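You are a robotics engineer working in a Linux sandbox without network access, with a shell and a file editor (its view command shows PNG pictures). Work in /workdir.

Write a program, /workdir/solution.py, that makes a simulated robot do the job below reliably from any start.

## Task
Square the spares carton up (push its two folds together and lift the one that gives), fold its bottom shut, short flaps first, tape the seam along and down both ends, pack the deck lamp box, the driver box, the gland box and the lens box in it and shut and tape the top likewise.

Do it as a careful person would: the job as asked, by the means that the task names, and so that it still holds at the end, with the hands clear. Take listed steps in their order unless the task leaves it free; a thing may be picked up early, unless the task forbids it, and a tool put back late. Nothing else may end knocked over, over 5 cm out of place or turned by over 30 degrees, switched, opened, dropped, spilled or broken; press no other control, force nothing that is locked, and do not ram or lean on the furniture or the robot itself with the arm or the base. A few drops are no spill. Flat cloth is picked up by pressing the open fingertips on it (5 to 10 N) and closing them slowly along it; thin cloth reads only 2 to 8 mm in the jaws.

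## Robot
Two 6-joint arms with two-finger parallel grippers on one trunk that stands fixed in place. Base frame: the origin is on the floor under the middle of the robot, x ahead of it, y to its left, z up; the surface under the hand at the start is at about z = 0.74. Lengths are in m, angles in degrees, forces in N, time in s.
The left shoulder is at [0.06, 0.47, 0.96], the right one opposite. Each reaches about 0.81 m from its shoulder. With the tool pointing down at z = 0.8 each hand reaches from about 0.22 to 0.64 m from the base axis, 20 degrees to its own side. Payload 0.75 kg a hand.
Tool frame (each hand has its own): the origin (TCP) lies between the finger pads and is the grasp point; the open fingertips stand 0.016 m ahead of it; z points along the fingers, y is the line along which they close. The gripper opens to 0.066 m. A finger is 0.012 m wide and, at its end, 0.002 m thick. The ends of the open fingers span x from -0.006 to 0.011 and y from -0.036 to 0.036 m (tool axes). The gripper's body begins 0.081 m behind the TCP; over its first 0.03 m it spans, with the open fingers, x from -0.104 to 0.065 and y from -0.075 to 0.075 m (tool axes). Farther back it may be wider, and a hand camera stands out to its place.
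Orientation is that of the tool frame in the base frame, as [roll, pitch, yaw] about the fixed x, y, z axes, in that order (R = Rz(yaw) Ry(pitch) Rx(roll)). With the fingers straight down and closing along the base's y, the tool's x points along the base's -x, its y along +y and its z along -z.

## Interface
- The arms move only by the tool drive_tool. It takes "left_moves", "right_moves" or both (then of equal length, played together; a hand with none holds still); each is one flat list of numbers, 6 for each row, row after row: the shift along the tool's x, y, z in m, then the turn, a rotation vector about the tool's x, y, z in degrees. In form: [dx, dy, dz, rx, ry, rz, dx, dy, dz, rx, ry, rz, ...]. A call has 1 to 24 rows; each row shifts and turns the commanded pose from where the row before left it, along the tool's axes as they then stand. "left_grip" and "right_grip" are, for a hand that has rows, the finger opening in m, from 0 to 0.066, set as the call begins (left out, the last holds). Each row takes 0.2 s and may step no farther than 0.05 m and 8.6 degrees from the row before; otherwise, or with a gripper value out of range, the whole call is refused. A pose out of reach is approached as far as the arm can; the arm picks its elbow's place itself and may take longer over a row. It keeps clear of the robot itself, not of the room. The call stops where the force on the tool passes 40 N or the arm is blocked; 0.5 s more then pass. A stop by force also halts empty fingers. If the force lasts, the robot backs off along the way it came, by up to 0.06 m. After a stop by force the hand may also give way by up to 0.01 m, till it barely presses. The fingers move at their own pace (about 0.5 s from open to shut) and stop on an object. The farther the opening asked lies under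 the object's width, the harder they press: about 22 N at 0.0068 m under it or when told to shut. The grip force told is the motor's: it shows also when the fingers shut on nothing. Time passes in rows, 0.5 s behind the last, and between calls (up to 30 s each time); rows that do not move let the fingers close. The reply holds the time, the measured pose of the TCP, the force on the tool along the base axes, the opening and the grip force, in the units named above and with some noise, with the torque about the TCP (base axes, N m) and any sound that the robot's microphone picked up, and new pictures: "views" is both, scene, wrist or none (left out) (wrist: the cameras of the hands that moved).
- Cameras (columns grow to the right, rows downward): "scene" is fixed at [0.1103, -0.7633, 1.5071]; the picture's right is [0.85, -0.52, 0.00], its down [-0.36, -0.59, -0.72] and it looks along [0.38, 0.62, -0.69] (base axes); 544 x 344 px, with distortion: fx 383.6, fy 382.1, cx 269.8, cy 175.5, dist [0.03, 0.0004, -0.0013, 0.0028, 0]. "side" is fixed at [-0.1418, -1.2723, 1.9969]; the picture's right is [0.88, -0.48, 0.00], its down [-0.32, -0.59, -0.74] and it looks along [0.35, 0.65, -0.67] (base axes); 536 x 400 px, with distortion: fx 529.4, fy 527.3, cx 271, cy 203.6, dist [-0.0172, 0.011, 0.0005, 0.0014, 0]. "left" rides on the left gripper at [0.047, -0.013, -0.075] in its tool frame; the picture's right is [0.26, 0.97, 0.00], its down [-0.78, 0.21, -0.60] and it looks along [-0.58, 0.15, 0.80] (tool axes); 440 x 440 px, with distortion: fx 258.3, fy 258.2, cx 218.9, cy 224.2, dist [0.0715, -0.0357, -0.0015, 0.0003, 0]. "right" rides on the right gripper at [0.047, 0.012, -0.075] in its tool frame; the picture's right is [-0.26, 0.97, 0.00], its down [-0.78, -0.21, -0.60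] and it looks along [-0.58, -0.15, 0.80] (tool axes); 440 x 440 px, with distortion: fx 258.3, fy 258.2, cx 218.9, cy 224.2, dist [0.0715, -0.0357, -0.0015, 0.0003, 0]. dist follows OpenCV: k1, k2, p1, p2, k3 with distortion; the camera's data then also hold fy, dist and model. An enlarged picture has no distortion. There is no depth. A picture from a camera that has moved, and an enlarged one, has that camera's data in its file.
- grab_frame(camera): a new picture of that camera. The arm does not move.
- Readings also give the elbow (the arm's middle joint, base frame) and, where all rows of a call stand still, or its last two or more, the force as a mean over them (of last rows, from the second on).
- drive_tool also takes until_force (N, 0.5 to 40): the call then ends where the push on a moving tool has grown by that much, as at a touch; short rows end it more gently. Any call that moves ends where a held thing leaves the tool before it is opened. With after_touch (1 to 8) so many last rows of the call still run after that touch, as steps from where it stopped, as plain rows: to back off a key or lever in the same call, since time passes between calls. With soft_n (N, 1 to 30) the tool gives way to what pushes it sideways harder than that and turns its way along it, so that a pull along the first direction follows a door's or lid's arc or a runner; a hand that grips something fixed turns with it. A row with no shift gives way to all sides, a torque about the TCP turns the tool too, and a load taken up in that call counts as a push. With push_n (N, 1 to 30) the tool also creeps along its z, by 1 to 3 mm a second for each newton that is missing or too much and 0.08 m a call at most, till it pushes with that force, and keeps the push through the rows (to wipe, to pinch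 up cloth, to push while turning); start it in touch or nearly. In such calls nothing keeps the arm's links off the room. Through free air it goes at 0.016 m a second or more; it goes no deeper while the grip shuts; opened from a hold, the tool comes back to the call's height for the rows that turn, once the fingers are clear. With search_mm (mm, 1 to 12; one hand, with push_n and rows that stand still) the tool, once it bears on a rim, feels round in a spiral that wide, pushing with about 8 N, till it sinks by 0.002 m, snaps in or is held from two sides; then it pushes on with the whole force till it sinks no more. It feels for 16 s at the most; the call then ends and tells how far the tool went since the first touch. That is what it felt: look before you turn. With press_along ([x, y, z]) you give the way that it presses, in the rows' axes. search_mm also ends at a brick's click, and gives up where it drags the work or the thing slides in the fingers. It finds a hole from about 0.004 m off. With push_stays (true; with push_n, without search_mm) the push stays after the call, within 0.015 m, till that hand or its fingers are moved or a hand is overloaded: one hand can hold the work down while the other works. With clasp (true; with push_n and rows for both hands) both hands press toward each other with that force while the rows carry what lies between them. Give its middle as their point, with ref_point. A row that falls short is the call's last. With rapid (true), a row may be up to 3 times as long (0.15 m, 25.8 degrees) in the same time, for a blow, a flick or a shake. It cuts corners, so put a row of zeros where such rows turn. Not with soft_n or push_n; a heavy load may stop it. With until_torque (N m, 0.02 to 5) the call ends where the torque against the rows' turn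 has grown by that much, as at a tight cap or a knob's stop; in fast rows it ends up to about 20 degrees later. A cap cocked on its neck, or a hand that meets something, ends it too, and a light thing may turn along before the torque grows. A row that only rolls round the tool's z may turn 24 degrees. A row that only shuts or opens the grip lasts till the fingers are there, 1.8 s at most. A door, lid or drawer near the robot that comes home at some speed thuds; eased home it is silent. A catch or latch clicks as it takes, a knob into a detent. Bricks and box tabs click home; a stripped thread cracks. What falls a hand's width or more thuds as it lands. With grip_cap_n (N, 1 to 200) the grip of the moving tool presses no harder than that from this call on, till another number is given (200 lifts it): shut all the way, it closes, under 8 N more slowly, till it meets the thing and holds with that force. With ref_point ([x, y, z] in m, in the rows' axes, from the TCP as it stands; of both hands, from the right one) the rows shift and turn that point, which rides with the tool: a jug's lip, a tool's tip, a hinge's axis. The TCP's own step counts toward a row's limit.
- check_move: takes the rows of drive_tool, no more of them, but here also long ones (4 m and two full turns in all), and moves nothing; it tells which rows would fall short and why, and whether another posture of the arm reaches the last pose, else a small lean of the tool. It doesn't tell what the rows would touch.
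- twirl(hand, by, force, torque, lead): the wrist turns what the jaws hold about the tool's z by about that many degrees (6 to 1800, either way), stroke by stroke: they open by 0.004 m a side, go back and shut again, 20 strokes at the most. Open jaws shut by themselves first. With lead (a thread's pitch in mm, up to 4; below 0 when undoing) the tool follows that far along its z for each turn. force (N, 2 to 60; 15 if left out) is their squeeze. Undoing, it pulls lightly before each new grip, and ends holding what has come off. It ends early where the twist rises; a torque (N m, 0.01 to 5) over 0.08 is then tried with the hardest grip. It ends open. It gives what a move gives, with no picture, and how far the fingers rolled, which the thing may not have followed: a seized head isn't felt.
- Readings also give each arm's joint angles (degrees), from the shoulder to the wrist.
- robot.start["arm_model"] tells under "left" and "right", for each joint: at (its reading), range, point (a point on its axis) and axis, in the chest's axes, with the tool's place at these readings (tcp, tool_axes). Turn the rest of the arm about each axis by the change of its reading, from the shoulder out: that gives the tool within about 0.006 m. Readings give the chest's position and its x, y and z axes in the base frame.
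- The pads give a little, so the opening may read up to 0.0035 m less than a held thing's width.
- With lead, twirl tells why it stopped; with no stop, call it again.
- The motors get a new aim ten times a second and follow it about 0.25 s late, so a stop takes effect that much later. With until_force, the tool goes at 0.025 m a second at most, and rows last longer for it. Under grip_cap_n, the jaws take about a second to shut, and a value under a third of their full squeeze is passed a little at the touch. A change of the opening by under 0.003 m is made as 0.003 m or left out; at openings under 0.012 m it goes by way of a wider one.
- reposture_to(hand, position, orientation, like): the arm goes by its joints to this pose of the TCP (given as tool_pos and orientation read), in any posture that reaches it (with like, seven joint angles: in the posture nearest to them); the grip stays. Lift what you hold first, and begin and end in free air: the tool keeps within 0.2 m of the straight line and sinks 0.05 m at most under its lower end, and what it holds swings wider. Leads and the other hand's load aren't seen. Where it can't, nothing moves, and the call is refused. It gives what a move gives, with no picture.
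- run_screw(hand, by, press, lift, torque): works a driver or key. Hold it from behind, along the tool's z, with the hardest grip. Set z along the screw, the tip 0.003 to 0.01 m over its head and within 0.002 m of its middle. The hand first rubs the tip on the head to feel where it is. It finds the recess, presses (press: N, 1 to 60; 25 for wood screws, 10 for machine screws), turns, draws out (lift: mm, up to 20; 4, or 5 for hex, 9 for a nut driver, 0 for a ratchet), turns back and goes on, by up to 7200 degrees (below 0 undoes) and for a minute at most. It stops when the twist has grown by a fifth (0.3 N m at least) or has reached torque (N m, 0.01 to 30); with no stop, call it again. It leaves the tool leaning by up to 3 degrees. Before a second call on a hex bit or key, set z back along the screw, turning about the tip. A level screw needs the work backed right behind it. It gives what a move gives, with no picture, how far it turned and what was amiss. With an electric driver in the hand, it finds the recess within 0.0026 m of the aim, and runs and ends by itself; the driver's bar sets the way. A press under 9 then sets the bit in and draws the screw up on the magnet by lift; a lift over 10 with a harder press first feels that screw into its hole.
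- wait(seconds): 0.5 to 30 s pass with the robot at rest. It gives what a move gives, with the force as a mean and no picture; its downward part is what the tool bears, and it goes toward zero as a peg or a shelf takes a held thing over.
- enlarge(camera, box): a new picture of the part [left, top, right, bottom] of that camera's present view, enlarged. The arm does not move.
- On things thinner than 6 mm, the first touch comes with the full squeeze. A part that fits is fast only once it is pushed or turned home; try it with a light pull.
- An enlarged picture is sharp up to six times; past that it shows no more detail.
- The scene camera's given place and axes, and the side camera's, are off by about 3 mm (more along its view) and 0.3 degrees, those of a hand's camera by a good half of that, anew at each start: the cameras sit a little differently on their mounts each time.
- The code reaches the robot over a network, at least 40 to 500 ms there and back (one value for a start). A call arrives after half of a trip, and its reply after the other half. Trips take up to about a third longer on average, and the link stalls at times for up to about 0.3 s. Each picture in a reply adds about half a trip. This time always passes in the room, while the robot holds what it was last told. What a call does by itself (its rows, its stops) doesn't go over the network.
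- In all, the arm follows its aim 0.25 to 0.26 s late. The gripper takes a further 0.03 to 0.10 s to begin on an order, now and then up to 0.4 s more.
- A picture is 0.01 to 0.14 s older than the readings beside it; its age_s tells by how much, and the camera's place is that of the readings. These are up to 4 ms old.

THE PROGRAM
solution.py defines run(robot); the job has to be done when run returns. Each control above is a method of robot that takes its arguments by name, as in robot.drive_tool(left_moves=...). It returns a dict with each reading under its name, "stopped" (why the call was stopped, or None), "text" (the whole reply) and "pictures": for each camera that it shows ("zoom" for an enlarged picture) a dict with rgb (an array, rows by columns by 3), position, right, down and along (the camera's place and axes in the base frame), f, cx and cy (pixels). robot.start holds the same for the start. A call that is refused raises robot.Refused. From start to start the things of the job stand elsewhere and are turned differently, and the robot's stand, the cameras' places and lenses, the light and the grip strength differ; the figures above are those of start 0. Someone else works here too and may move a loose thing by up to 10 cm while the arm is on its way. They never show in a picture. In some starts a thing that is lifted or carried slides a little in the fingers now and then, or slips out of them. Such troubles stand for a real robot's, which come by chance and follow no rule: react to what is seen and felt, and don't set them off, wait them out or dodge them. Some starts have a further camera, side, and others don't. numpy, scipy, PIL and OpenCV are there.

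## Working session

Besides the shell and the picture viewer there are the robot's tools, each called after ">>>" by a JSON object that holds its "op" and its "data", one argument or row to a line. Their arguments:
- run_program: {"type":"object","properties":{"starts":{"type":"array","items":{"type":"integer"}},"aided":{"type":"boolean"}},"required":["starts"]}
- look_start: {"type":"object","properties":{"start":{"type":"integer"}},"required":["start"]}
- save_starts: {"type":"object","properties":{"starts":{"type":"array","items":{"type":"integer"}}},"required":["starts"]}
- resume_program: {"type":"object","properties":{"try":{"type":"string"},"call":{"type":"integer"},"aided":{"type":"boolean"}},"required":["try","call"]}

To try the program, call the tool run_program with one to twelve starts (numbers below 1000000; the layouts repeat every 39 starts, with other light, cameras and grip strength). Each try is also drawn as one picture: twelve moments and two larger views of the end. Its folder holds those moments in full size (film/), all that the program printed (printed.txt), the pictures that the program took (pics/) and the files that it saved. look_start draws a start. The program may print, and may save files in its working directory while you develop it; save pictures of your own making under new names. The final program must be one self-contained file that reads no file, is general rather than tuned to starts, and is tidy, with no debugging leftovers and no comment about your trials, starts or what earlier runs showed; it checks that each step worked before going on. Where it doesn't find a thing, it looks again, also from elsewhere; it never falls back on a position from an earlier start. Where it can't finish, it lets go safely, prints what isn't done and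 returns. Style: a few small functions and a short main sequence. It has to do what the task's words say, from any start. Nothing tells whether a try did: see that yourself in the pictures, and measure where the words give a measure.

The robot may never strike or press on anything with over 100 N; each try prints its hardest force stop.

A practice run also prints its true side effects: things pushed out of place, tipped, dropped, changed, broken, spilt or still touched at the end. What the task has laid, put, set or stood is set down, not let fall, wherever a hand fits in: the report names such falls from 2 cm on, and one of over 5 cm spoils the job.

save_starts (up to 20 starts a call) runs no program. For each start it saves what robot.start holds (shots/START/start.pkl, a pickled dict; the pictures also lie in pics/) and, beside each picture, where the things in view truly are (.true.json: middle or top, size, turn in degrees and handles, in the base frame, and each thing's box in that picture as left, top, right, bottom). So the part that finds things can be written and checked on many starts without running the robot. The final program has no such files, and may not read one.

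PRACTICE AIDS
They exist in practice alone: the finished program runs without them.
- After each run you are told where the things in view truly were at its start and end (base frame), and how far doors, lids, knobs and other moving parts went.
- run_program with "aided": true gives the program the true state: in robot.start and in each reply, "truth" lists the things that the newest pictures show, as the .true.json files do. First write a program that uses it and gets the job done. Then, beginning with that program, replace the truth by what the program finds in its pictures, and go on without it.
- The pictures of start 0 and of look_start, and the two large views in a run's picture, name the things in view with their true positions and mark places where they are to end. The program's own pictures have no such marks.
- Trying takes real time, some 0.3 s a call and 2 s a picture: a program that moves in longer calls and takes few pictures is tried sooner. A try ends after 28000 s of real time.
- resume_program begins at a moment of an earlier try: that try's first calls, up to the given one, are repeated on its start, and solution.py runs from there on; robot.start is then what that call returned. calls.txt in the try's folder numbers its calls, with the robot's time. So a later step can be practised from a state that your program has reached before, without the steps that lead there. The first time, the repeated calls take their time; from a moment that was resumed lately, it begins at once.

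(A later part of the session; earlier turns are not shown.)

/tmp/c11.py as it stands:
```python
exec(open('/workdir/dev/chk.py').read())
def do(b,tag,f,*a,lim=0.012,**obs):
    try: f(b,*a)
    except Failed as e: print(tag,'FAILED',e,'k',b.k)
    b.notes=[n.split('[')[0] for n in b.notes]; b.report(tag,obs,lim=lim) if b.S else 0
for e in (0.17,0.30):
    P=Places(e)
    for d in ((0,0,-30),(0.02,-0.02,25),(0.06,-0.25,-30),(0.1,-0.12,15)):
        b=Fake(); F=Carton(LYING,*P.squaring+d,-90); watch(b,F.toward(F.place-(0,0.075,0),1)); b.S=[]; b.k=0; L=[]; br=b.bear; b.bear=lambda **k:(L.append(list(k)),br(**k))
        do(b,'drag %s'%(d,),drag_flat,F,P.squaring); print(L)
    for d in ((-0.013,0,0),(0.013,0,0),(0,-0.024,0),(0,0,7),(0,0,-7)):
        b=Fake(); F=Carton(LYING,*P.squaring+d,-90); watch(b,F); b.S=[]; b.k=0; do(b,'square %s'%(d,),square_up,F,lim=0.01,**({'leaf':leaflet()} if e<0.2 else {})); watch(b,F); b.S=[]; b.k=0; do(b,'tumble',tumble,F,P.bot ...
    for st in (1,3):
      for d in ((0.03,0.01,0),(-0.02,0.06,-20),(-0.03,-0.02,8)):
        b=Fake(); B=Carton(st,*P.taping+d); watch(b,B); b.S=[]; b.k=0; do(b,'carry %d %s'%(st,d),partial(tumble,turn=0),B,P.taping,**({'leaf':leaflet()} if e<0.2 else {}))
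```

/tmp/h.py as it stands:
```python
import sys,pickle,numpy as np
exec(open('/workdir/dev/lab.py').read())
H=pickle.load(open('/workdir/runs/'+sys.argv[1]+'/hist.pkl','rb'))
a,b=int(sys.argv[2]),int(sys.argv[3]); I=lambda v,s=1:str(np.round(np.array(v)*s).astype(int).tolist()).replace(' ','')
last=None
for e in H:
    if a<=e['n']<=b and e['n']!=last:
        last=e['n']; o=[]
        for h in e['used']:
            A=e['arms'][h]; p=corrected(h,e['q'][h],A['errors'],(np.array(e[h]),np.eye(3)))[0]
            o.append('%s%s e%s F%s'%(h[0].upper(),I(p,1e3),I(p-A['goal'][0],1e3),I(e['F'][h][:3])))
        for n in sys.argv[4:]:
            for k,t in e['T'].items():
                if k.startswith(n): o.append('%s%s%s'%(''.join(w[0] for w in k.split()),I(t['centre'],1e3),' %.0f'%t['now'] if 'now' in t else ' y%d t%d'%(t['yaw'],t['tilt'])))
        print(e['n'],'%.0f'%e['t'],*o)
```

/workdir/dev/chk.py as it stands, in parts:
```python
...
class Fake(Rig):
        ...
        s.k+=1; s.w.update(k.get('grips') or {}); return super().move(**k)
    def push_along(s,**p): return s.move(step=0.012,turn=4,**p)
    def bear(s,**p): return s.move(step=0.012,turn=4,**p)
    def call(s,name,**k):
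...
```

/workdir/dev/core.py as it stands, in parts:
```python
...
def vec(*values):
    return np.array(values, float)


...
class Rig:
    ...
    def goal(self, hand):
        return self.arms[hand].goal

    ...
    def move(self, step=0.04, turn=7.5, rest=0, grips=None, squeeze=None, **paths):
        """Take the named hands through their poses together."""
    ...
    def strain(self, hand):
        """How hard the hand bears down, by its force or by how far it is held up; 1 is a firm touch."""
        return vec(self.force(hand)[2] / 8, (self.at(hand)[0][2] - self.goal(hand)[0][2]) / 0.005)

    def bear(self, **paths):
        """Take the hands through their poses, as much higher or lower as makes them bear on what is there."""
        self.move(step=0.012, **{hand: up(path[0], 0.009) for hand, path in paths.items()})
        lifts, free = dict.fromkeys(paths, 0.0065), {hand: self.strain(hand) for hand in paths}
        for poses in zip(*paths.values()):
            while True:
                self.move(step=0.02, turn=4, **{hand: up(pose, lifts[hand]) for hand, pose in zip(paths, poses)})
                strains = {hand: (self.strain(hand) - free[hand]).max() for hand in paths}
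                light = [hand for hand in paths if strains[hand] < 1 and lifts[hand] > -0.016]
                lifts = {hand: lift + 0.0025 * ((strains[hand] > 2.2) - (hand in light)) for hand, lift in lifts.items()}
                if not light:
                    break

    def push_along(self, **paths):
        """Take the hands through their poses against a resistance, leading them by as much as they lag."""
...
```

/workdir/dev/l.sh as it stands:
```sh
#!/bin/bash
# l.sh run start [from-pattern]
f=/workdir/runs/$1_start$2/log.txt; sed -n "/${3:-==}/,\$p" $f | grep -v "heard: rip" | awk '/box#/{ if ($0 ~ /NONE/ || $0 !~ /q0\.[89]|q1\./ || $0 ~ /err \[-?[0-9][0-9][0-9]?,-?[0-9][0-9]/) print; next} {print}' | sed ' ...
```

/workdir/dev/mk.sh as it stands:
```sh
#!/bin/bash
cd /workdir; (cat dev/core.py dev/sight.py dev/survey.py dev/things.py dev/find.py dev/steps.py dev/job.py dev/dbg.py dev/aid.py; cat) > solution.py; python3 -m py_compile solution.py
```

>>> {"op": "run_program", "data": {
  "starts": [26,38,7,0,13,14],
  "aided": true
}}

```text
start 26: the program ran to its end; ended at 218 s after 113 calls; force stops 0; side effects: none; picture: runs/075_start26/film.png
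truly, at the start (base frame, m): spares carton middle [0.273, -0.207, 0.742], turned -85.0 degrees; deck lamp box middle [0.318, 0.05, 0.761], turned 29.0 degrees; spares carton inside top [0.228, -0.21, 0.818], turned -85.0 degrees; driver box middle [0.52, 0.09, 0.755], turned -2.0 degrees; gland box middle [0.232, 0.228, 0.756], turned -76.0 degrees; lens box middle [0.444, 0.016, 0.753], turned -167.0 degrees; leaflet middle [0.56, -0.253, 0.873], turned -97.0 degrees; spares carton back top flap middle [0.374, -0.349, 0.751], turned to 0.0 degrees (shut 90.0, open 0.0); spares carton front top flap middle [0.361, -0.199, 0.742], turned to 0.0 degrees (shut 90.0, open 0.0); spares carton back wall middle [0.285, -0.356, 0.751], turned to 178.0 degrees (shut 90.0, open 0.0); spares carton left top flap middle [0.355, -0.165, 0.748], turned to 0.0 degrees (shut 90.0, open 0.0); spares carton right top flap middle [0.373, -0.384, 0.744], turned to -0.0 degrees (shut 90.0, open 0.0); spares carton left wall middle [0.27, -0.172, 0.748], turned to 2.0 degrees (shut 90.0, open 0.0); spares carton back bottom flap middle [0.197, -0.363, 0.751], turned to 0.0 degrees (shut 90.0, open 0.0); spares carton front bottom flap middle [0.184, -0.214, 0.742], turned to 0.0 degrees (shut 90.0, open 0.0); spares carton left bottom flap middle [0.185, -0.179, 0.748], turned to 0.0 degrees (shut 90.0, open 0.0)
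truly, at the end (base frame, m): spares carton middle [0.273, -0.207, 0.742], turned -85.0 degrees; deck lamp box middle [0.373, 0.287, 0.761], turned 1.0 degrees; spares carton inside top [0.228, -0.21, 0.818], turned -85.0 degrees; driver box middle [0.53, 0.287, 0.755], turned -89.0 degrees; gland box middle [0.288, 0.284, 0.756], turned 1.0 degrees; lens box middle [0.453, 0.287, 0.753], turned 91.0 degrees; spares carton back wall middle [0.285, -0.356, 0.751], turned to 178.0 degrees (shut 90.0, open 0.0); spares carton front top flap middle [0.361, -0.199, 0.742], turned to 0.0 degrees (shut 90.0, open 0.0); spares carton left wall middle [0.27, -0.172, 0.748], turned to 2.0 degrees (shut 90.0, open 0.0); spares carton back top flap middle [0.374, -0.349, 0.751], turned to 0.0 degrees (shut 90.0, open 0.0); spares carton left top flap middle [0.355, -0.165, 0.748], turned to 0.0 degrees (shut 90.0, open 0.0); spares carton front bottom flap middle [0.184, -0.214, 0.742], turned to 0.0 degrees (shut 90.0, open 0.0); spares carton back bottom flap middle [0.197, -0.363, 0.751], turned to 0.0 degrees (shut 90.0, open 0.0); spares carton right top flap middle [0.373, -0.384, 0.744], turned to -0.0 degrees (shut 90.0, open 0.0); spares carton left bottom flap middle [0.185, -0.179, 0.748], turned to 0.0 degrees (shut 90.0, open 0.0); leaflet middle [0.56, -0.253, 0.873], turned -97.0 degrees
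truly, parts that move: spares carton back top flap turns from 90 (shut) to 0 (open) degrees: 0 at the start, 0 to 0 on the way, 0 at the end; spares carton front top flap turns from 90 (shut) to 0 (open) degrees: 0 at the start, 0 to 0 on the way, 0 at the end; spares carton back wall turns from 90 (shut) to 0 (open) degrees: 178 at the start, 178 to 178 on the way, 178 at the end; spares carton left top flap turns from 90 (shut) to 0 (open) degrees: 0 at the start, 0 to 0 on the way, 0 at the end; spares carton right top flap turns from 90 (shut) to 0 (open) degrees: -0 at the start, -0 to -0 on the way, -0 at the end; spares carton left wall turns from 90 (shut) to 0 (open) degrees: 2 at the start, 2 to 2 on the way, 2 at the end; spares carton back bottom flap turns from 90 (shut) to 0 (open) degrees: 0 at the start, 0 to 0 on the way, 0 at the end; spares carton front bottom flap turns from 90 (shut) to 0 (open) degrees: 0 at the start, 0 to 0 on the way, 0 at the end
Broke off: the fingers missed the driver box.

start 38: the program ran to its end; ended at 185 s after 110 calls; force stops 0; side effects: none; picture: runs/075_start38/film.png
truly, at the start (base frame, m): spares carton middle [0.396, -0.298, 0.742], turned -109.0 degrees; deck lamp box middle [0.509, -0.122, 0.761], turned -151.0 degrees; spares carton inside top [0.354, -0.283, 0.818], turned -109.0 degrees; driver box middle [0.353, 0.03, 0.755], turned -166.0 degrees; gland box middle [0.22, 0.06, 0.756], turned -149.0 degrees; lens box middle [0.546, -0.049, 0.753], turned -3.0 degrees; spares carton back top flap middle [0.431, -0.468, 0.751], turned to 0.0 degrees (shut 90.0, open 0.0); spares carton back wall middle [0.347, -0.439, 0.751], turned to 178.0 degrees (shut 90.0, open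 0.0); spares carton front top flap middle [0.48, -0.327, 0.742], turned to 0.0 degrees (shut 90.0, open 0.0); spares carton left top flap middle [0.487, -0.292, 0.748], turned to 0.0 degrees (shut 90.0, open 0.0); leaflet middle [0.714, -0.35, 0.873], turned -90.0 degrees; red tape gun middle [0.354, -0.686, 0.769], turned 10.0 degrees; spares carton left wall middle [0.407, -0.264, 0.748], turned to 2.0 degrees (shut 90.0, open 0.0); spares carton back bottom flap middle [0.263, -0.41, 0.751], turned to 0.0 degrees (shut 90.0, open 0.0); spares carton left bottom flap middle [0.327, -0.237, 0.748], turned to 0.0 degrees (shut 90.0, open 0.0); spares carton front bottom flap middle [0.312, -0.269, 0.742], turned to 0.0 degrees (shut 90.0, open 0.0)
truly, at the end (base frame, m): spares carton middle [0.396, -0.298, 0.742], turned -109.0 degrees; deck lamp box middle [0.535, 0.287, 0.761], turned -179.0 degrees; spares carton inside top [0.354, -0.283, 0.818], turned -109.0 degrees; driver box middle [0.286, 0.287, 0.755], turned 91.0 degrees; gland box middle [0.369, 0.288, 0.756], turned -179.0 degrees; lens box middle [0.453, 0.287, 0.753], turned -89.0 degrees; spares carton back wall middle [0.347, -0.439, 0.751], turned to 178.0 degrees (shut 90.0, open 0.0); spares carton left wall middle [0.407, -0.264, 0.748], turned to 2.0 degrees (shut 90.0, open 0.0); spares carton front bottom flap middle [0.312, -0.269, 0.742], turned to 0.0 degrees (shut 90.0, open 0.0); spares carton front top flap middle [0.48, -0.327, 0.742], turned to 0.0 degrees (shut 90.0, open 0.0); spares carton back bottom flap middle [0.263, -0.41, 0.751], turned to 0.0 degrees (shut 90.0, open 0.0); spares carton back top flap middle [0.431, -0.468, 0.751], turned to 0.0 degrees (shut 90.0,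 open 0.0); spares carton left bottom flap middle [0.327, -0.237, 0.748], turned to 0.0 degrees (shut 90.0, open 0.0); spares carton left top flap middle [0.487, -0.292, 0.748], turned to 0.0 degrees (shut 90.0, open 0.0); red tape gun middle [0.354, -0.686, 0.769], turned 10.0 degrees; leaflet middle [0.714, -0.35, 0.873], turned -90.0 degrees
truly, parts that move: spares carton back top flap turns from 90 (shut) to 0 (open) degrees: 0 at the start, 0 to 0 on the way, 0 at the end; spares carton back wall turns from 90 (shut) to 0 (open) degrees: 178 at the start, 178 to 178 on the way, 178 at the end; spares carton front top flap turns from 90 (shut) to 0 (open) degrees: 0 at the start, 0 to 0 on the way, 0 at the end; spares carton left top flap turns from 90 (shut) to 0 (open) degrees: 0 at the start, 0 to 0 on the way, 0 at the end; spares carton left wall turns from 90 (shut) to 0 (open) degrees: 2 at the start, 2 to 2 on the way, 2 at the end; spares carton back bottom flap turns from 90 (shut) to 0 (open) degrees: 0 at the start, 0 to 0 on the way, 0 at the end; spares carton left bottom flap turns from 90 (shut) to 0 (open) degrees: 0 at the start, 0 to 0 on the way, 0 at the end; spares carton front bottom flap turns from 90 (shut) to 0 (open) degrees: 0 at the start, 0 to 0 on the way, 0 at the end

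start 7: the program ran to its end; ended at 173 s after 110 calls; force stops 0; side effects: none; picture: runs/075_start7/film.png
truly, at the start (base frame, m): spares carton middle [0.497, -0.298, 0.742], turned -75.0 degrees; deck lamp box middle [0.387, -0.071, 0.761], turned -25.0 degrees; spares carton inside top [0.454, -0.309, 0.818], turned -75.0 degrees; driver box middle [0.601, 0.068, 0.755], turned 116.0 degrees; gland box middle [0.497, 0.003, 0.756], turned -151.0 degrees; lens box middle [0.612, -0.073, 0.753], turned -120.0 degrees; spares carton left bottom flap middle [0.406, -0.286, 0.748], turned to 0.0 degrees (shut 90.0, open 0.0); spares carton front bottom flap middle [0.411, -0.321, 0.742], turned to 0.0 degrees (shut 90.0, open 0.0); spares carton left wall middle [0.488, -0.264, 0.748], turned to 2.0 degrees (shut 90.0, open 0.0); spares carton back bottom flap middle [0.45, -0.466, 0.751], turned to 0.0 degrees (shut 90.0, open 0.0); spares carton right bottom flap middle [0.463, -0.499, 0.744], turned to -0.0 degrees (shut 90.0, open 0.0); spares carton back wall middle [0.536, -0.443, 0.751], turned to 178.0 degrees (shut 90.0, open 0.0); spares carton left top flap middle [0.57, -0.242, 0.748], turned to 0.0 degrees (shut 90.0, open 0.0); spares carton right wall middle [0.545, -0.477, 0.744], turned to 2.0 degrees (shut 90.0, open 0.0); spares carton front top flap middle [0.583, -0.275, 0.742], turned to 0.0 degrees (shut 90.0, open 0.0); spares carton back top flap middle [0.621, -0.42, 0.751], turned to 0.0 degrees (shut 90.0, open 0.0)
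truly, at the end (base frame, m): spares carton middle [0.497, -0.298, 0.742], turned -75.0 degrees; deck lamp box middle [0.459, 0.28, 0.761], turned -90.0 degrees; spares carton inside top [0.454, -0.309, 0.818], turned -75.0 degrees; driver box middle [0.302, 0.284, 0.755], turned 90.0 degrees; gland box middle [0.382, 0.289, 0.756], turned 180.0 degrees; lens box middle [0.537, 0.281, 0.753], turned -91.0 degrees; spares carton back wall middle [0.536, -0.443, 0.751], turned to 178.0 degrees (shut 90.0, open 0.0); spares carton left wall middle [0.488, -0.264, 0.748], turned to 2.0 degrees (shut 90.0, open 0.0); spares carton front bottom flap middle [0.411, -0.321, 0.742], turned to 0.0 degrees (shut 90.0, open 0.0); spares carton front top flap middle [0.583, -0.275, 0.742], turned to 0.0 degrees (shut 90.0, open 0.0); spares carton back bottom flap middle [0.45, -0.466, 0.751], turned to 0.0 degrees (shut 90.0, open 0.0); spares carton right wall middle [0.545, -0.477, 0.744], turned to 2.0 degrees (shut 90.0, open 0.0); spares carton back top flap middle [0.621, -0.42, 0.751], turned to 0.0 degrees (shut 90.0, open 0.0); spares carton left bottom flap middle [0.406, -0.286, 0.748], turned to 0.0 degrees (shut 90.0, open 0.0); spares carton left top flap middle [0.57, -0.242, 0.748], turned to 0.0 degrees (shut 90.0, open 0.0); spares carton right bottom flap middle [0.463, -0.499, 0.744], turned to -0.0 degrees (shut 90.0, open 0.0)
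truly, parts that move: spares carton left bottom flap turns from 90 (shut) to 0 (open) degrees: 0 at the start, 0 to 0 on the way, 0 at the end; spares carton front bottom flap turns from 90 (shut) to 0 (open) degrees: 0 at the start, 0 to 0 on the way, 0 at the end; spares carton left wall turns from 90 (shut) to 0 (open) degrees: 2 at the start, 2 to 2 on the way, 2 at the end; spares carton back bottom flap turns from 90 (shut) to 0 (open) degrees: 0 at the start, 0 to 0 on the way, 0 at the end; spares carton right bottom flap turns from 90 (shut) to 0 (open) degrees: -0 at the start, -0 to -0 on the way, -0 at the end; spares carton back wall turns from 90 (shut) to 0 (open) degrees: 178 at the start, 178 to 178 on the way, 178 at the end; spares carton left top flap turns from 90 (shut) to 0 (open) degrees: 0 at the start, 0 to 0 on the way, 0 at the end; spares carton right wall turns from 90 (shut) to 0 (open) degrees: 2 at the start, 2 to 2 on the way, 2 at the end

start 0: the program ran to its end; ended at 167 s after 105 calls; force stops 0; side effects: none; picture: runs/075_start0/film.png
truly, at the start (base frame, m): spares carton middle [0.434, -0.234, 0.742], turned -100.0 degrees; deck lamp box middle [0.365, -0.034, 0.761], turned -167.0 degrees; spares carton inside top [0.39, -0.227, 0.818], turned -100.0 degrees; driver box middle [0.467, -0.026, 0.755], turned -89.0 degrees; gland box middle [0.399, 0.186, 0.756], turned -107.0 degrees; lens box middle [0.571, 0.065, 0.753], turned -167.0 degrees; spares carton left bottom flap middle [0.356, -0.185, 0.748], turned to 0.0 degrees (shut 90.0, open 0.0); spares carton front bottom flap middle [0.346, -0.219, 0.742], turned to 0.0 degrees (shut 90.0, open 0.0); spares carton left wall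 middle [0.439, -0.2, 0.748], turned to 2.0 degrees (shut 90.0, open 0.0); spares carton back bottom flap middle [0.321, -0.367, 0.751], turned to 0.0 degrees (shut 90.0, open 0.0); spares carton back wall middle [0.409, -0.382, 0.751], turned to 178.0 degrees (shut 90.0, open 0.0); spares carton right bottom flap middle [0.319, -0.402, 0.744], turned to -0.0 degrees (shut 90.0, open 0.0); spares carton left top flap middle [0.523, -0.214, 0.748], turned to 0.0 degrees (shut 90.0, open 0.0); spares carton front top flap middle [0.521, -0.249, 0.742], turned to 0.0 degrees (shut 90.0, open 0.0); spares carton right wall middle [0.403, -0.417, 0.744], turned to 2.0 degrees (shut 90.0, open 0.0); spares carton back top flap middle [0.496, -0.397, 0.751], turned to 0.0 degrees (shut 90.0, open 0.0)
truly, at the end (base frame, m): spares carton middle [0.434, -0.234, 0.742], turned -100.0 degrees; deck lamp box middle [0.46, 0.292, 0.761], turned -180.0 degrees; spares carton inside top [0.39, -0.227, 0.818], turned -100.0 degrees; driver box middle [0.377, 0.293, 0.755], turned -90.0 degrees; gland box middle [0.3, 0.291, 0.756], turned 180.0 degrees; lens box middle [0.545, 0.293, 0.753], turned 90.0 degrees; spares carton back wall middle [0.409, -0.382, 0.751], turned to 178.0 degrees (shut 90.0, open 0.0); spares carton left wall middle [0.439, -0.2, 0.748], turned to 2.0 degrees (shut 90.0, open 0.0); spares carton front top flap middle [0.521, -0.249, 0.742], turned to 0.0 degrees (shut 90.0, open 0.0); spares carton front bottom flap middle [0.346, -0.219, 0.742], turned to 0.0 degrees (shut 90.0, open 0.0); spares carton right wall middle [0.403, -0.417, 0.744], turned to 2.0 degrees (shut 90.0, open 0.0); spares carton back top flap middle [0.496, -0.397, 0.751],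 turned to 0.0 degrees (shut 90.0, open 0.0); spares carton back bottom flap middle [0.321, -0.367, 0.751], turned to 0.0 degrees (shut 90.0, open 0.0); spares carton left top flap middle [0.523, -0.214, 0.748], turned to 0.0 degrees (shut 90.0, open 0.0); spares carton left bottom flap middle [0.356, -0.185, 0.748], turned to 0.0 degrees (shut 90.0, open 0.0); spares carton right top flap middle [0.487, -0.431, 0.744], turned to -0.0 degrees (shut 90.0, open 0.0)
truly, parts that move: spares carton left bottom flap turns from 90 (shut) to 0 (open) degrees: 0 at the start, 0 to 0 on the way, 0 at the end; spares carton front bottom flap turns from 90 (shut) to 0 (open) degrees: 0 at the start, 0 to 0 on the way, 0 at the end; spares carton left wall turns from 90 (shut) to 0 (open) degrees: 2 at the start, 2 to 2 on the way, 2 at the end; spares carton back bottom flap turns from 90 (shut) to 0 (open) degrees: 0 at the start, 0 to 0 on the way, 0 at the end; spares carton back wall turns from 90 (shut) to 0 (open) degrees: 178 at the start, 178 to 178 on the way, 178 at the end; spares carton right bottom flap turns from 90 (shut) to 0 (open) degrees: -0 at the start, -0 to -0 on the way, -0 at the end; spares carton left top flap turns from 90 (shut) to 0 (open) degrees: 0 at the start, 0 to 0 on the way, 0 at the end; spares carton front top flap turns from 90 (shut) to 0 (open) degrees: 0 at the start, 0 to 0 on the way, 0 at the end
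Broke off: the fingers missed the deck lamp box.

start 13: the program ran to its end; ended at 176 s after 97 calls; force stops 0; side effects: none; picture: runs/075_start13/film.png
truly, at the start (base frame, m): spares carton middle [0.454, -0.168, 0.742], turned -104.0 degrees; deck lamp box middle [0.461, 0.046, 0.761], turned 52.0 degrees; spares carton inside top [0.411, -0.157, 0.818], turned -104.0 degrees; driver box middle [0.535, 0.142, 0.755], turned 24.0 degrees; gland box middle [0.43, 0.14, 0.756], turned -88.0 degrees; lens box middle [0.658, 0.187, 0.753], turned -123.0 degrees; spares carton back bottom flap middle [0.331, -0.291, 0.751], turned to 0.0 degrees (shut 90.0, open 0.0); spares carton back wall middle [0.417, -0.313, 0.751], turned to 178.0 degrees (shut 90.0, open 0.0); spares carton front bottom flap middle [0.368, -0.146, 0.742], turned to 0.0 degrees (shut 90.0, open 0.0); spares carton right wall middle [0.408, -0.347, 0.744], turned to 2.0 degrees (shut 90.0, open 0.0); spares carton left bottom flap middle [0.381, -0.113, 0.748], turned to 0.0 degrees (shut 90.0, open 0.0); spares carton left wall middle [0.463, -0.134, 0.748], turned to 2.0 degrees (shut 90.0, open 0.0); spares carton back top flap middle [0.503, -0.335, 0.751], turned to 0.0 degrees (shut 90.0, open 0.0); spares carton right top flap middle [0.49, -0.368, 0.744], turned to -0.0 degrees (shut 90.0, open 0.0); spares carton front top flap middle [0.54, -0.19, 0.742], turned to 0.0 degrees (shut 90.0, open 0.0); spares carton left top flap middle [0.545, -0.155, 0.748], turned to 0.0 degrees (shut 90.0, open 0.0)
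truly, at the end (base frame, m): spares carton middle [0.454, -0.168, 0.742], turned -104.0 degrees; deck lamp box middle [0.508, 0.289, 0.761], turned 1.0 degrees; spares carton inside top [0.411, -0.157, 0.818], turned -104.0 degrees; driver box middle [0.348, 0.29, 0.755], turned -89.0 degrees; gland box middle [0.429, 0.29, 0.756], turned -180.0 degrees; lens box middle [0.59, 0.293, 0.753], turned 91.0 degrees; spares carton back wall middle [0.417, -0.313, 0.751], turned to 178.0 degrees (shut 90.0, open 0.0); spares carton left wall middle [0.463, -0.134, 0.748], turned to 2.0 degrees (shut 90.0, open 0.0); spares carton front top flap middle [0.54, -0.19, 0.742], turned to 0.0 degrees (shut 90.0, open 0.0); spares carton front bottom flap middle [0.368, -0.146, 0.742], turned to 0.0 degrees (shut 90.0, open 0.0); spares carton right wall middle [0.408, -0.347, 0.744], turned to 2.0 degrees (shut 90.0, open 0.0); spares carton back top flap middle [0.503, -0.335, 0.751], turned to 0.0 degrees (shut 90.0, open 0.0); spares carton back bottom flap middle [0.331, -0.291, 0.751], turned to 0.0 degrees (shut 90.0, open 0.0); spares carton left top flap middle [0.545, -0.155, 0.748], turned to 0.0 degrees (shut 90.0, open 0.0); spares carton left bottom flap middle [0.381, -0.113, 0.748], turned to 0.0 degrees (shut 90.0, open 0.0); spares carton right top flap middle [0.49, -0.368, 0.744], turned to -0.0 degrees (shut 90.0, open 0.0)
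truly, parts that move: spares carton back bottom flap turns from 90 (shut) to 0 (open) degrees: 0 at the start, 0 to 0 on the way, 0 at the end; spares carton back wall turns from 90 (shut) to 0 (open) degrees: 178 at the start, 178 to 178 on the way, 178 at the end; spares carton front bottom flap turns from 90 (shut) to 0 (open) degrees: 0 at the start, 0 to 0 on the way, 0 at the end; spares carton right wall turns from 90 (shut) to 0 (open) degrees: 2 at the start, 2 to 2 on the way, 2 at the end; spares carton left bottom flap turns from 90 (shut) to 0 (open) degrees: 0 at the start, 0 to 0 on the way, 0 at the end; spares carton left wall turns from 90 (shut) to 0 (open) degrees: 2 at the start, 2 to 2 on the way, 2 at the end; spares carton back top flap turns from 90 (shut) to 0 (open) degrees: 0 at the start, 0 to 0 on the way, 0 at the end; spares carton right top flap turns from 90 (shut) to 0 (open) degrees: -0 at the start, -0 to -0 on the way, -0 at the end

start 14: the program ran to its end; ended at 214 s after 121 calls; force stops 0; side effects: none; picture: runs/075_start14/film.png
truly, at the start (base frame, m): spares carton middle [0.386, -0.14, 0.742], turned -53.0 degrees; deck lamp box middle [0.598, 0.063, 0.761], turned 60.0 degrees; spares carton inside top [0.35, -0.166, 0.818], turned -53.0 degrees; driver box middle [0.596, -0.051, 0.755], turned -23.0 degrees; gland box middle [0.398, 0.214, 0.756], turned 122.0 degrees; lens box middle [0.497, 0.059, 0.753], turned 24.0 degrees; spares carton back wall middle [0.475, -0.26, 0.751], turned to 178.0 degrees (shut 90.0, open 0.0); spares carton back bottom flap middle [0.404, -0.313, 0.751], turned to 0.0 degrees (shut 90.0, open 0.0); spares carton front bottom flap middle [0.315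, -0.192, 0.742], turned to 0.0 degrees (shut 90.0, open 0.0); spares carton left wall middle [0.365, -0.111, 0.748], turned to 2.0 degrees (shut 90.0, open 0.0); spares carton left bottom flap middle [0.297, -0.162, 0.748], turned to 0.0 degrees (shut 90.0, open 0.0); spares carton right bottom flap middle [0.428, -0.339, 0.744], turned to -0.0 degrees (shut 90.0, open 0.0); spares carton back top flap middle [0.547, -0.207, 0.751], turned to 0.0 degrees (shut 90.0, open 0.0); spares carton front top flap middle [0.457, -0.087, 0.742], turned to 0.0 degrees (shut 90.0, open 0.0); spares carton left top flap middle [0.433, -0.061, 0.748], turned to 0.0 degrees (shut 90.0, open 0.0); red tape gun middle [0.52, -0.571, 0.769], turned 31.0 degrees
truly, at the end (base frame, m): spares carton middle [0.386, -0.14, 0.742], turned -53.0 degrees; deck lamp box middle [0.378, 0.279, 0.761], turned 0.0 degrees; spares carton inside top [0.35, -0.166, 0.818], turned -53.0 degrees; driver box middle [0.539, 0.282, 0.755], turned -89.0 degrees; gland box middle [0.298, 0.282, 0.756], turned 0.0 degrees; lens box middle [0.459, 0.283, 0.753], turned -90.0 degrees; spares carton back top flap middle [0.547, -0.207, 0.751], turned to 0.0 degrees (shut 90.0, open 0.0); spares carton left top flap middle [0.433, -0.061, 0.748], turned to 0.0 degrees (shut 90.0, open 0.0); spares carton front top flap middle [0.457, -0.087, 0.742], turned to 0.0 degrees (shut 90.0, open 0.0); spares carton back wall middle [0.475, -0.26, 0.751], turned to 178.0 degrees (shut 90.0, open 0.0); spares carton left wall middle [0.365, -0.111, 0.748], turned to 2.0 degrees (shut 90.0, open 0.0); spares carton right bottom flap middle [0.428, -0.339, 0.744], turned to -0.0 degrees (shut 90.0, open 0.0); spares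 carton left bottom flap middle [0.297, -0.162, 0.748], turned to 0.0 degrees (shut 90.0, open 0.0); spares carton back bottom flap middle [0.404, -0.313, 0.751], turned to 0.0 degrees (shut 90.0, open 0.0); spares carton front bottom flap middle [0.315, -0.192, 0.742], turned to 0.0 degrees (shut 90.0, open 0.0); leaflet middle [0.809, -0.228, 0.873], turned -92.0 degrees
truly, parts that move: spares carton back wall turns from 90 (shut) to 0 (open) degrees: 178 at the start, 178 to 178 on the way, 178 at the end; spares carton back bottom flap turns from 90 (shut) to 0 (open) degrees: 0 at the start, 0 to 0 on the way, 0 at the end; spares carton front bottom flap turns from 90 (shut) to 0 (open) degrees: 0 at the start, 0 to 0 on the way, 0 at the end; spares carton left wall turns from 90 (shut) to 0 (open) degrees: 2 at the start, 2 to 2 on the way, 2 at the end; spares carton left bottom flap turns from 90 (shut) to 0 (open) degrees: 0 at the start, 0 to 0 on the way, 0 at the end; spares carton right bottom flap turns from 90 (shut) to 0 (open) degrees: -0 at the start, -0 to -0 on the way, -0 at the end; spares carton back top flap turns from 90 (shut) to 0 (open) degrees: 0 at the start, 0 to 0 on the way, 0 at the end; spares carton front top flap turns from 90 (shut) to 0 (open) degrees: 0 at the start, 0 to 0 on the way, 0 at the end
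Broke off: the fingers missed the gland box.
Broke off: a move was cut short (stopped in row 3 (left hand): the held thing left the tool; the commanded pose is now the measured one).
```

```bash
cd /workdir; for s in 26 38 7 0 13 14; do dev/l.sh 075 $s open_up | tail -3 | cut -c1-260; done; for s in 26 0 14; do dev/l.sh 075 $s | grep -B3 -A3 CLEAR | cut -c1-160; done
```

```text
  flat#108 [298,-207] 92.9 q0.78 err [25,0] -2.1
 >#108 t207 drag_flat
s open_up <lambda> _ tried drag_flat bear TypeError: numpy boolean subtract, the `-` operator, is not supported, use the bitwise_xor, the `^` operator,  
  flat#105 [395,-302] 70.2 q0.99 err [-1,-4] -0.8
 >#105 t177 drag_flat
s open_up <lambda> _ tried drag_flat bear TypeError: numpy boolean subtract, the `-` operator, is not supported, use the bitwise_xor, the `^` operator,  
  flat#105 [496,-293] 105.3 q0.99 err [-1,5] 0.3
 >#105 t165 drag_flat
s open_up <lambda> _ tried drag_flat bear TypeError: numpy boolean subtract, the `-` operator, is not supported, use the bitwise_xor, the `^` operator,  
  flat#100 [440,-241] 79.9 q0.98 err [6,-7] -0.1
 >#100 t160 drag_flat
s open_up <lambda> _ tried drag_flat bear TypeError: numpy boolean subtract, the `-` operator, is not supported, use the bitwise_xor, the `^` operator,  
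  flat#92 [450,-174] 75.3 q0.97 err [-4,-6] -0.7
 >#92 t167 drag_flat
s open_up <lambda> _ tried drag_flat bear TypeError: numpy boolean subtract, the `-` operator, is not supported, use the bitwise_xor, the `^` operator,  
  flat#117 [380,-139] 126.4 q0.99 err [-6,1] -0.6
 >#117 t207 drag_flat
s open_up <lambda> _ tried drag_flat bear TypeError: numpy boolean subtract, the `-` operator, is not supported, use the bitwise_xor, the `^` operator,  
  box#35 deck  [316,48] 126 q0.78 err [-2,-2] 7 t0
 >#35 t67 park gland box
 >#44 t87 park driver box
  CLEAR the fingers missed the driver box
 >#56 t110 park deck lamp box
 >#66 t128 park lens box
 >#75 t147 park driver box
 >#35 t54 park gland box
 >#44 t69 park driver box
 >#53 t82 park deck lamp box
  CLEAR the fingers missed the deck lamp box
  box#64 driv  NONE [0.377, 0.293, 0.755]
 >#66 t103 park deck lamp box
 >#75 t117 park lens box
== s_park after call 31 t 54.6
  edge 0.248
 >#35 t60 park gland box
  CLEAR the fingers missed the gland box
  box#47 deck  [589,72] 150 q0.79 err [-9,9] 0 t0
 >#47 t82 park gland box
 >#57 t101 park deck lamp box
--
  box#83 deck  [375,278] 173 q0.79 err [-3,-1] -7 t0
 >#83 t152 park driver box
#88 L[510,48,851] e[0,0,0] F[-6,5,-1] w0 stopped in row 3 (left hand): the held thing left the tool;  | 
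  CLEAR a move was cut short (stopped in row 3 (left hand): the held thing left the tool; )
   ! leeway left -360
  box#94 deck  [377,279] 90 q0.68 err [-1,0] -0 t0
  box#94 lens  NONE [0.459, 0.283, 0.753]
```

```bash
cd /workdir; sed -i 's/lift + 0.0025 \* ((strains\[hand\] > 2.2) - (hand in light))/lift + (-0.0025 if hand in light else 0.0025 * (strains[hand] > 2.2))/' dev/core.py; python3 - <<'E'
s=open('/workdir/dev/chk.py').read()
s=s.replace("    def push_along(s,**p): return s.move(step=0.012,turn=4,**p)\n    def bear(s,**p): return s.move(step=0.012,turn=4,**p)","    def strain(s,h): return vec(max(0.752+0.016-s.goal(h)[0][2],0)/0.004,0)")
open('/workdir/dev/chk.py','w').write(s)
E
python3 /tmp/c1.py 0.25 | cut -c1-150 | grep -v "^watch"; python3 /tmp/c11.py | head -4; for s in "26 driv 44 58" "0 deck 53 68" "14 glan 35 49"; do set -- $s; grep "box#.* $2" runs/075_start$1/log.txt | head -4 | cut -c1-80; python3 /tmp/h.py 075_start$1 $3 $4 $2 | head -9 | cut -c1-100; done
```

```text
square     t35 Ltip-table 1@12; Rtip-table -8@9
tumble     t19 Lhand-boxes 9@3 jump r k1 
slide      t11 
short      t17 Lhand-c 3@3; Rhand-c 3@3
long       t26 Ltip-c -0@11; Rtip-c 0@11
tape       t106 Rtip-table 5@2; gun-table -3@36 jump r k1  jump r k4  jump r k5  jump r k32  jump r k33  jump r k34 
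tumble     t20  jump r k1 
tumble     t19 l joint 10@6; Lhand-boxes 11@6 jump r k1 
slide      t11 
pack       t21 Ltip-table 10@4; Lhand-wall 5@8; Lhand-flap -3@8
pack       t20 Lhand-wall 10@7; Lhand-flap 5@7
pack       t20 Lhand-wall 5@7; Lhand-flap -2@7
pack       t22 Lhand-wall 3@7; Lhand-flap -3@7
inside [-0.097  0.167  0.396]
inside [-0.142  0.051  0.414]
inside [-0.037  0.203  0.389]
slide      t12 
short      t17 Lhand-c 3@3; Rhand-c 3@3
long       t26 Ltip-c -0@11; Rtip-c 0@11
tape       t106 l joint 10@21; Rtip-table 5@2; Rhand-platform 6@24; gun-table -3@36 jump r k1  jump r k4  jump r k5  jump r k32  jump r k33  jump r k3
drag (0, 0, -30) t20 l joint 10@8; Ltip-table 3@9; Rtip-table 3@9
[['left', 'right']]
drag (0.02, -0.02, 25) t18 Ltip-table 3@11; Rtip-table 3@9
[['left', 'right']]
  box#35 driv  [519,86] -1 q0.98 err [-1,-4] 1 t0
  box#46 driv hover [519,88] -3 q0.98 err [-1,-2] -1 t0
  box#56 driv  [590,49] 2 q0.98 err [-2,-4] 0 t0
  box#82 driv  [480,118] 180 q0.99 err [0,-3] -0 t0
44 87 L[286,289,869] e[1,1,1] F[-2,0,-4] db[520,90,755] y-2 t0
45 90 L[503,87,876] e[1,1,-1] F[-7,7,0] db[520,90,755] y-2 t0
47 93 L[516,91,769] e[0,3,1] F[2,-2,1] db[592,53,755] y2 t0
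48 94 L[515,88,767] e[-2,3,0] F[-6,7,1] db[592,53,755] y2 t0
49 96 L[515,88,766] e[-1,2,0] F[-7,7,1] db[592,53,755] y2 t0
50 98 L[515,87,766] e[-2,1,0] F[-5,6,1] db[592,53,755] y2 t0
51 99 R[335,-354,995] e[0,3,-6] F[0,0,2] db[592,53,755] y2 t0
52 102 L[508,87,943] e[-2,-1,-3] F[-8,7,-3] db[592,53,755] y2 t0
53 105 R[330,-354,1167] e[0,2,-7] F[-3,-2,-4] db[592,53,755] y2 t0
  box#35 deck  [377,-37] 97 q0.97 err [12,-3] -6 t0
  box#55 deck hover [373,-38] 102 q0.99 err [8,-4] -1 t0
  box#64 deck  [375,26] 97 q0.96 err [12,-3] -6 t0
  box#68 deck hover [372,25] 102 q0.98 err [9,-4] -1 t0
53 82 L[389,293,863] e[0,0,-2] F[0,0,-3] dlb[365,-34,761] y-167 t0
54 85 L[374,-20,878] e[0,1,1] F[-3,7,-1] dlb[365,-34,761] y-167 t0
56 87 L[372,-35,767] e[0,0,-1] F[0,0,1] dlb[363,29,761] y-167 t0
57 88 L[371,-35,765] e[-2,0,-3] F[-2,2,2] dlb[363,29,761] y-167 t0
58 90 L[371,-35,763] e[-2,1,-5] F[0,0,2] dlb[363,29,761] y-167 t0
59 91 R[338,-360,993] e[1,2,-5] F[1,0,2] dlb[363,29,761] y-167 t0
60 93 L[370,-29,939] e[1,0,-3] F[-1,1,-3] dlb[363,29,761] y-167 t0
61 96 R[333,-359,1163] e[0,3,-9] F[-3,-1,-4] dlb[363,29,761] y-167 t0
62 98 L[252,302,1076] e[3,-1,-2] F[4,-3,2] dlb[363,29,761] y-167 t0
  box#35 glan  [394,215] 32 q0.98 err [-4,1] 0 t0
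  box#37 glan hover [393,213] 32 q0.99 err [-5,-1] 0 t0
  box#47 glan  [420,150] 27 q0.96 err [-4,1] 0 t0
  box#49 glan hover [419,148] 27 q0.99 err [-5,-1] -0 t0
36 64 L[394,216,879] e[0,1,1] F[-4,4,1] gb[398,214,756] y122 t0
38 67 L[395,212,770] e[2,-1,2] F[1,-1,2] gb[424,149,756] y117 t0
39 68 L[394,213,768] e[3,-1,2] F[2,0,4] gb[424,149,756] y117 t0
40 69 L[393,213,767] e[2,-1,1] F[2,0,2] gb[424,149,756] y117 t0
41 71 L[392,213,765] e[0,-1,-1] F[-1,2,1] gb[424,149,756] y117 t0
42 72 R[321,-363,996] e[0,0,-1] F[0,2,2] gb[424,149,756] y117 t0
43 75 L[390,213,943] e[-1,0,-2] F[0,0,-3] gb[424,149,756] y117 t0
44 77 R[314,-368,1173] e[-3,-2,-2] F[-4,-1,-4] gb[424,149,756] y117 t0
45 80 L[249,303,1076] e[1,0,-1] F[1,-2,-2] gb[424,149,756] y117 t0
```

```bash
cd /workdir; (echo "def run(robot): stages(robot,*ALL)") | dev/mk.sh
```

```text
(no output)
```

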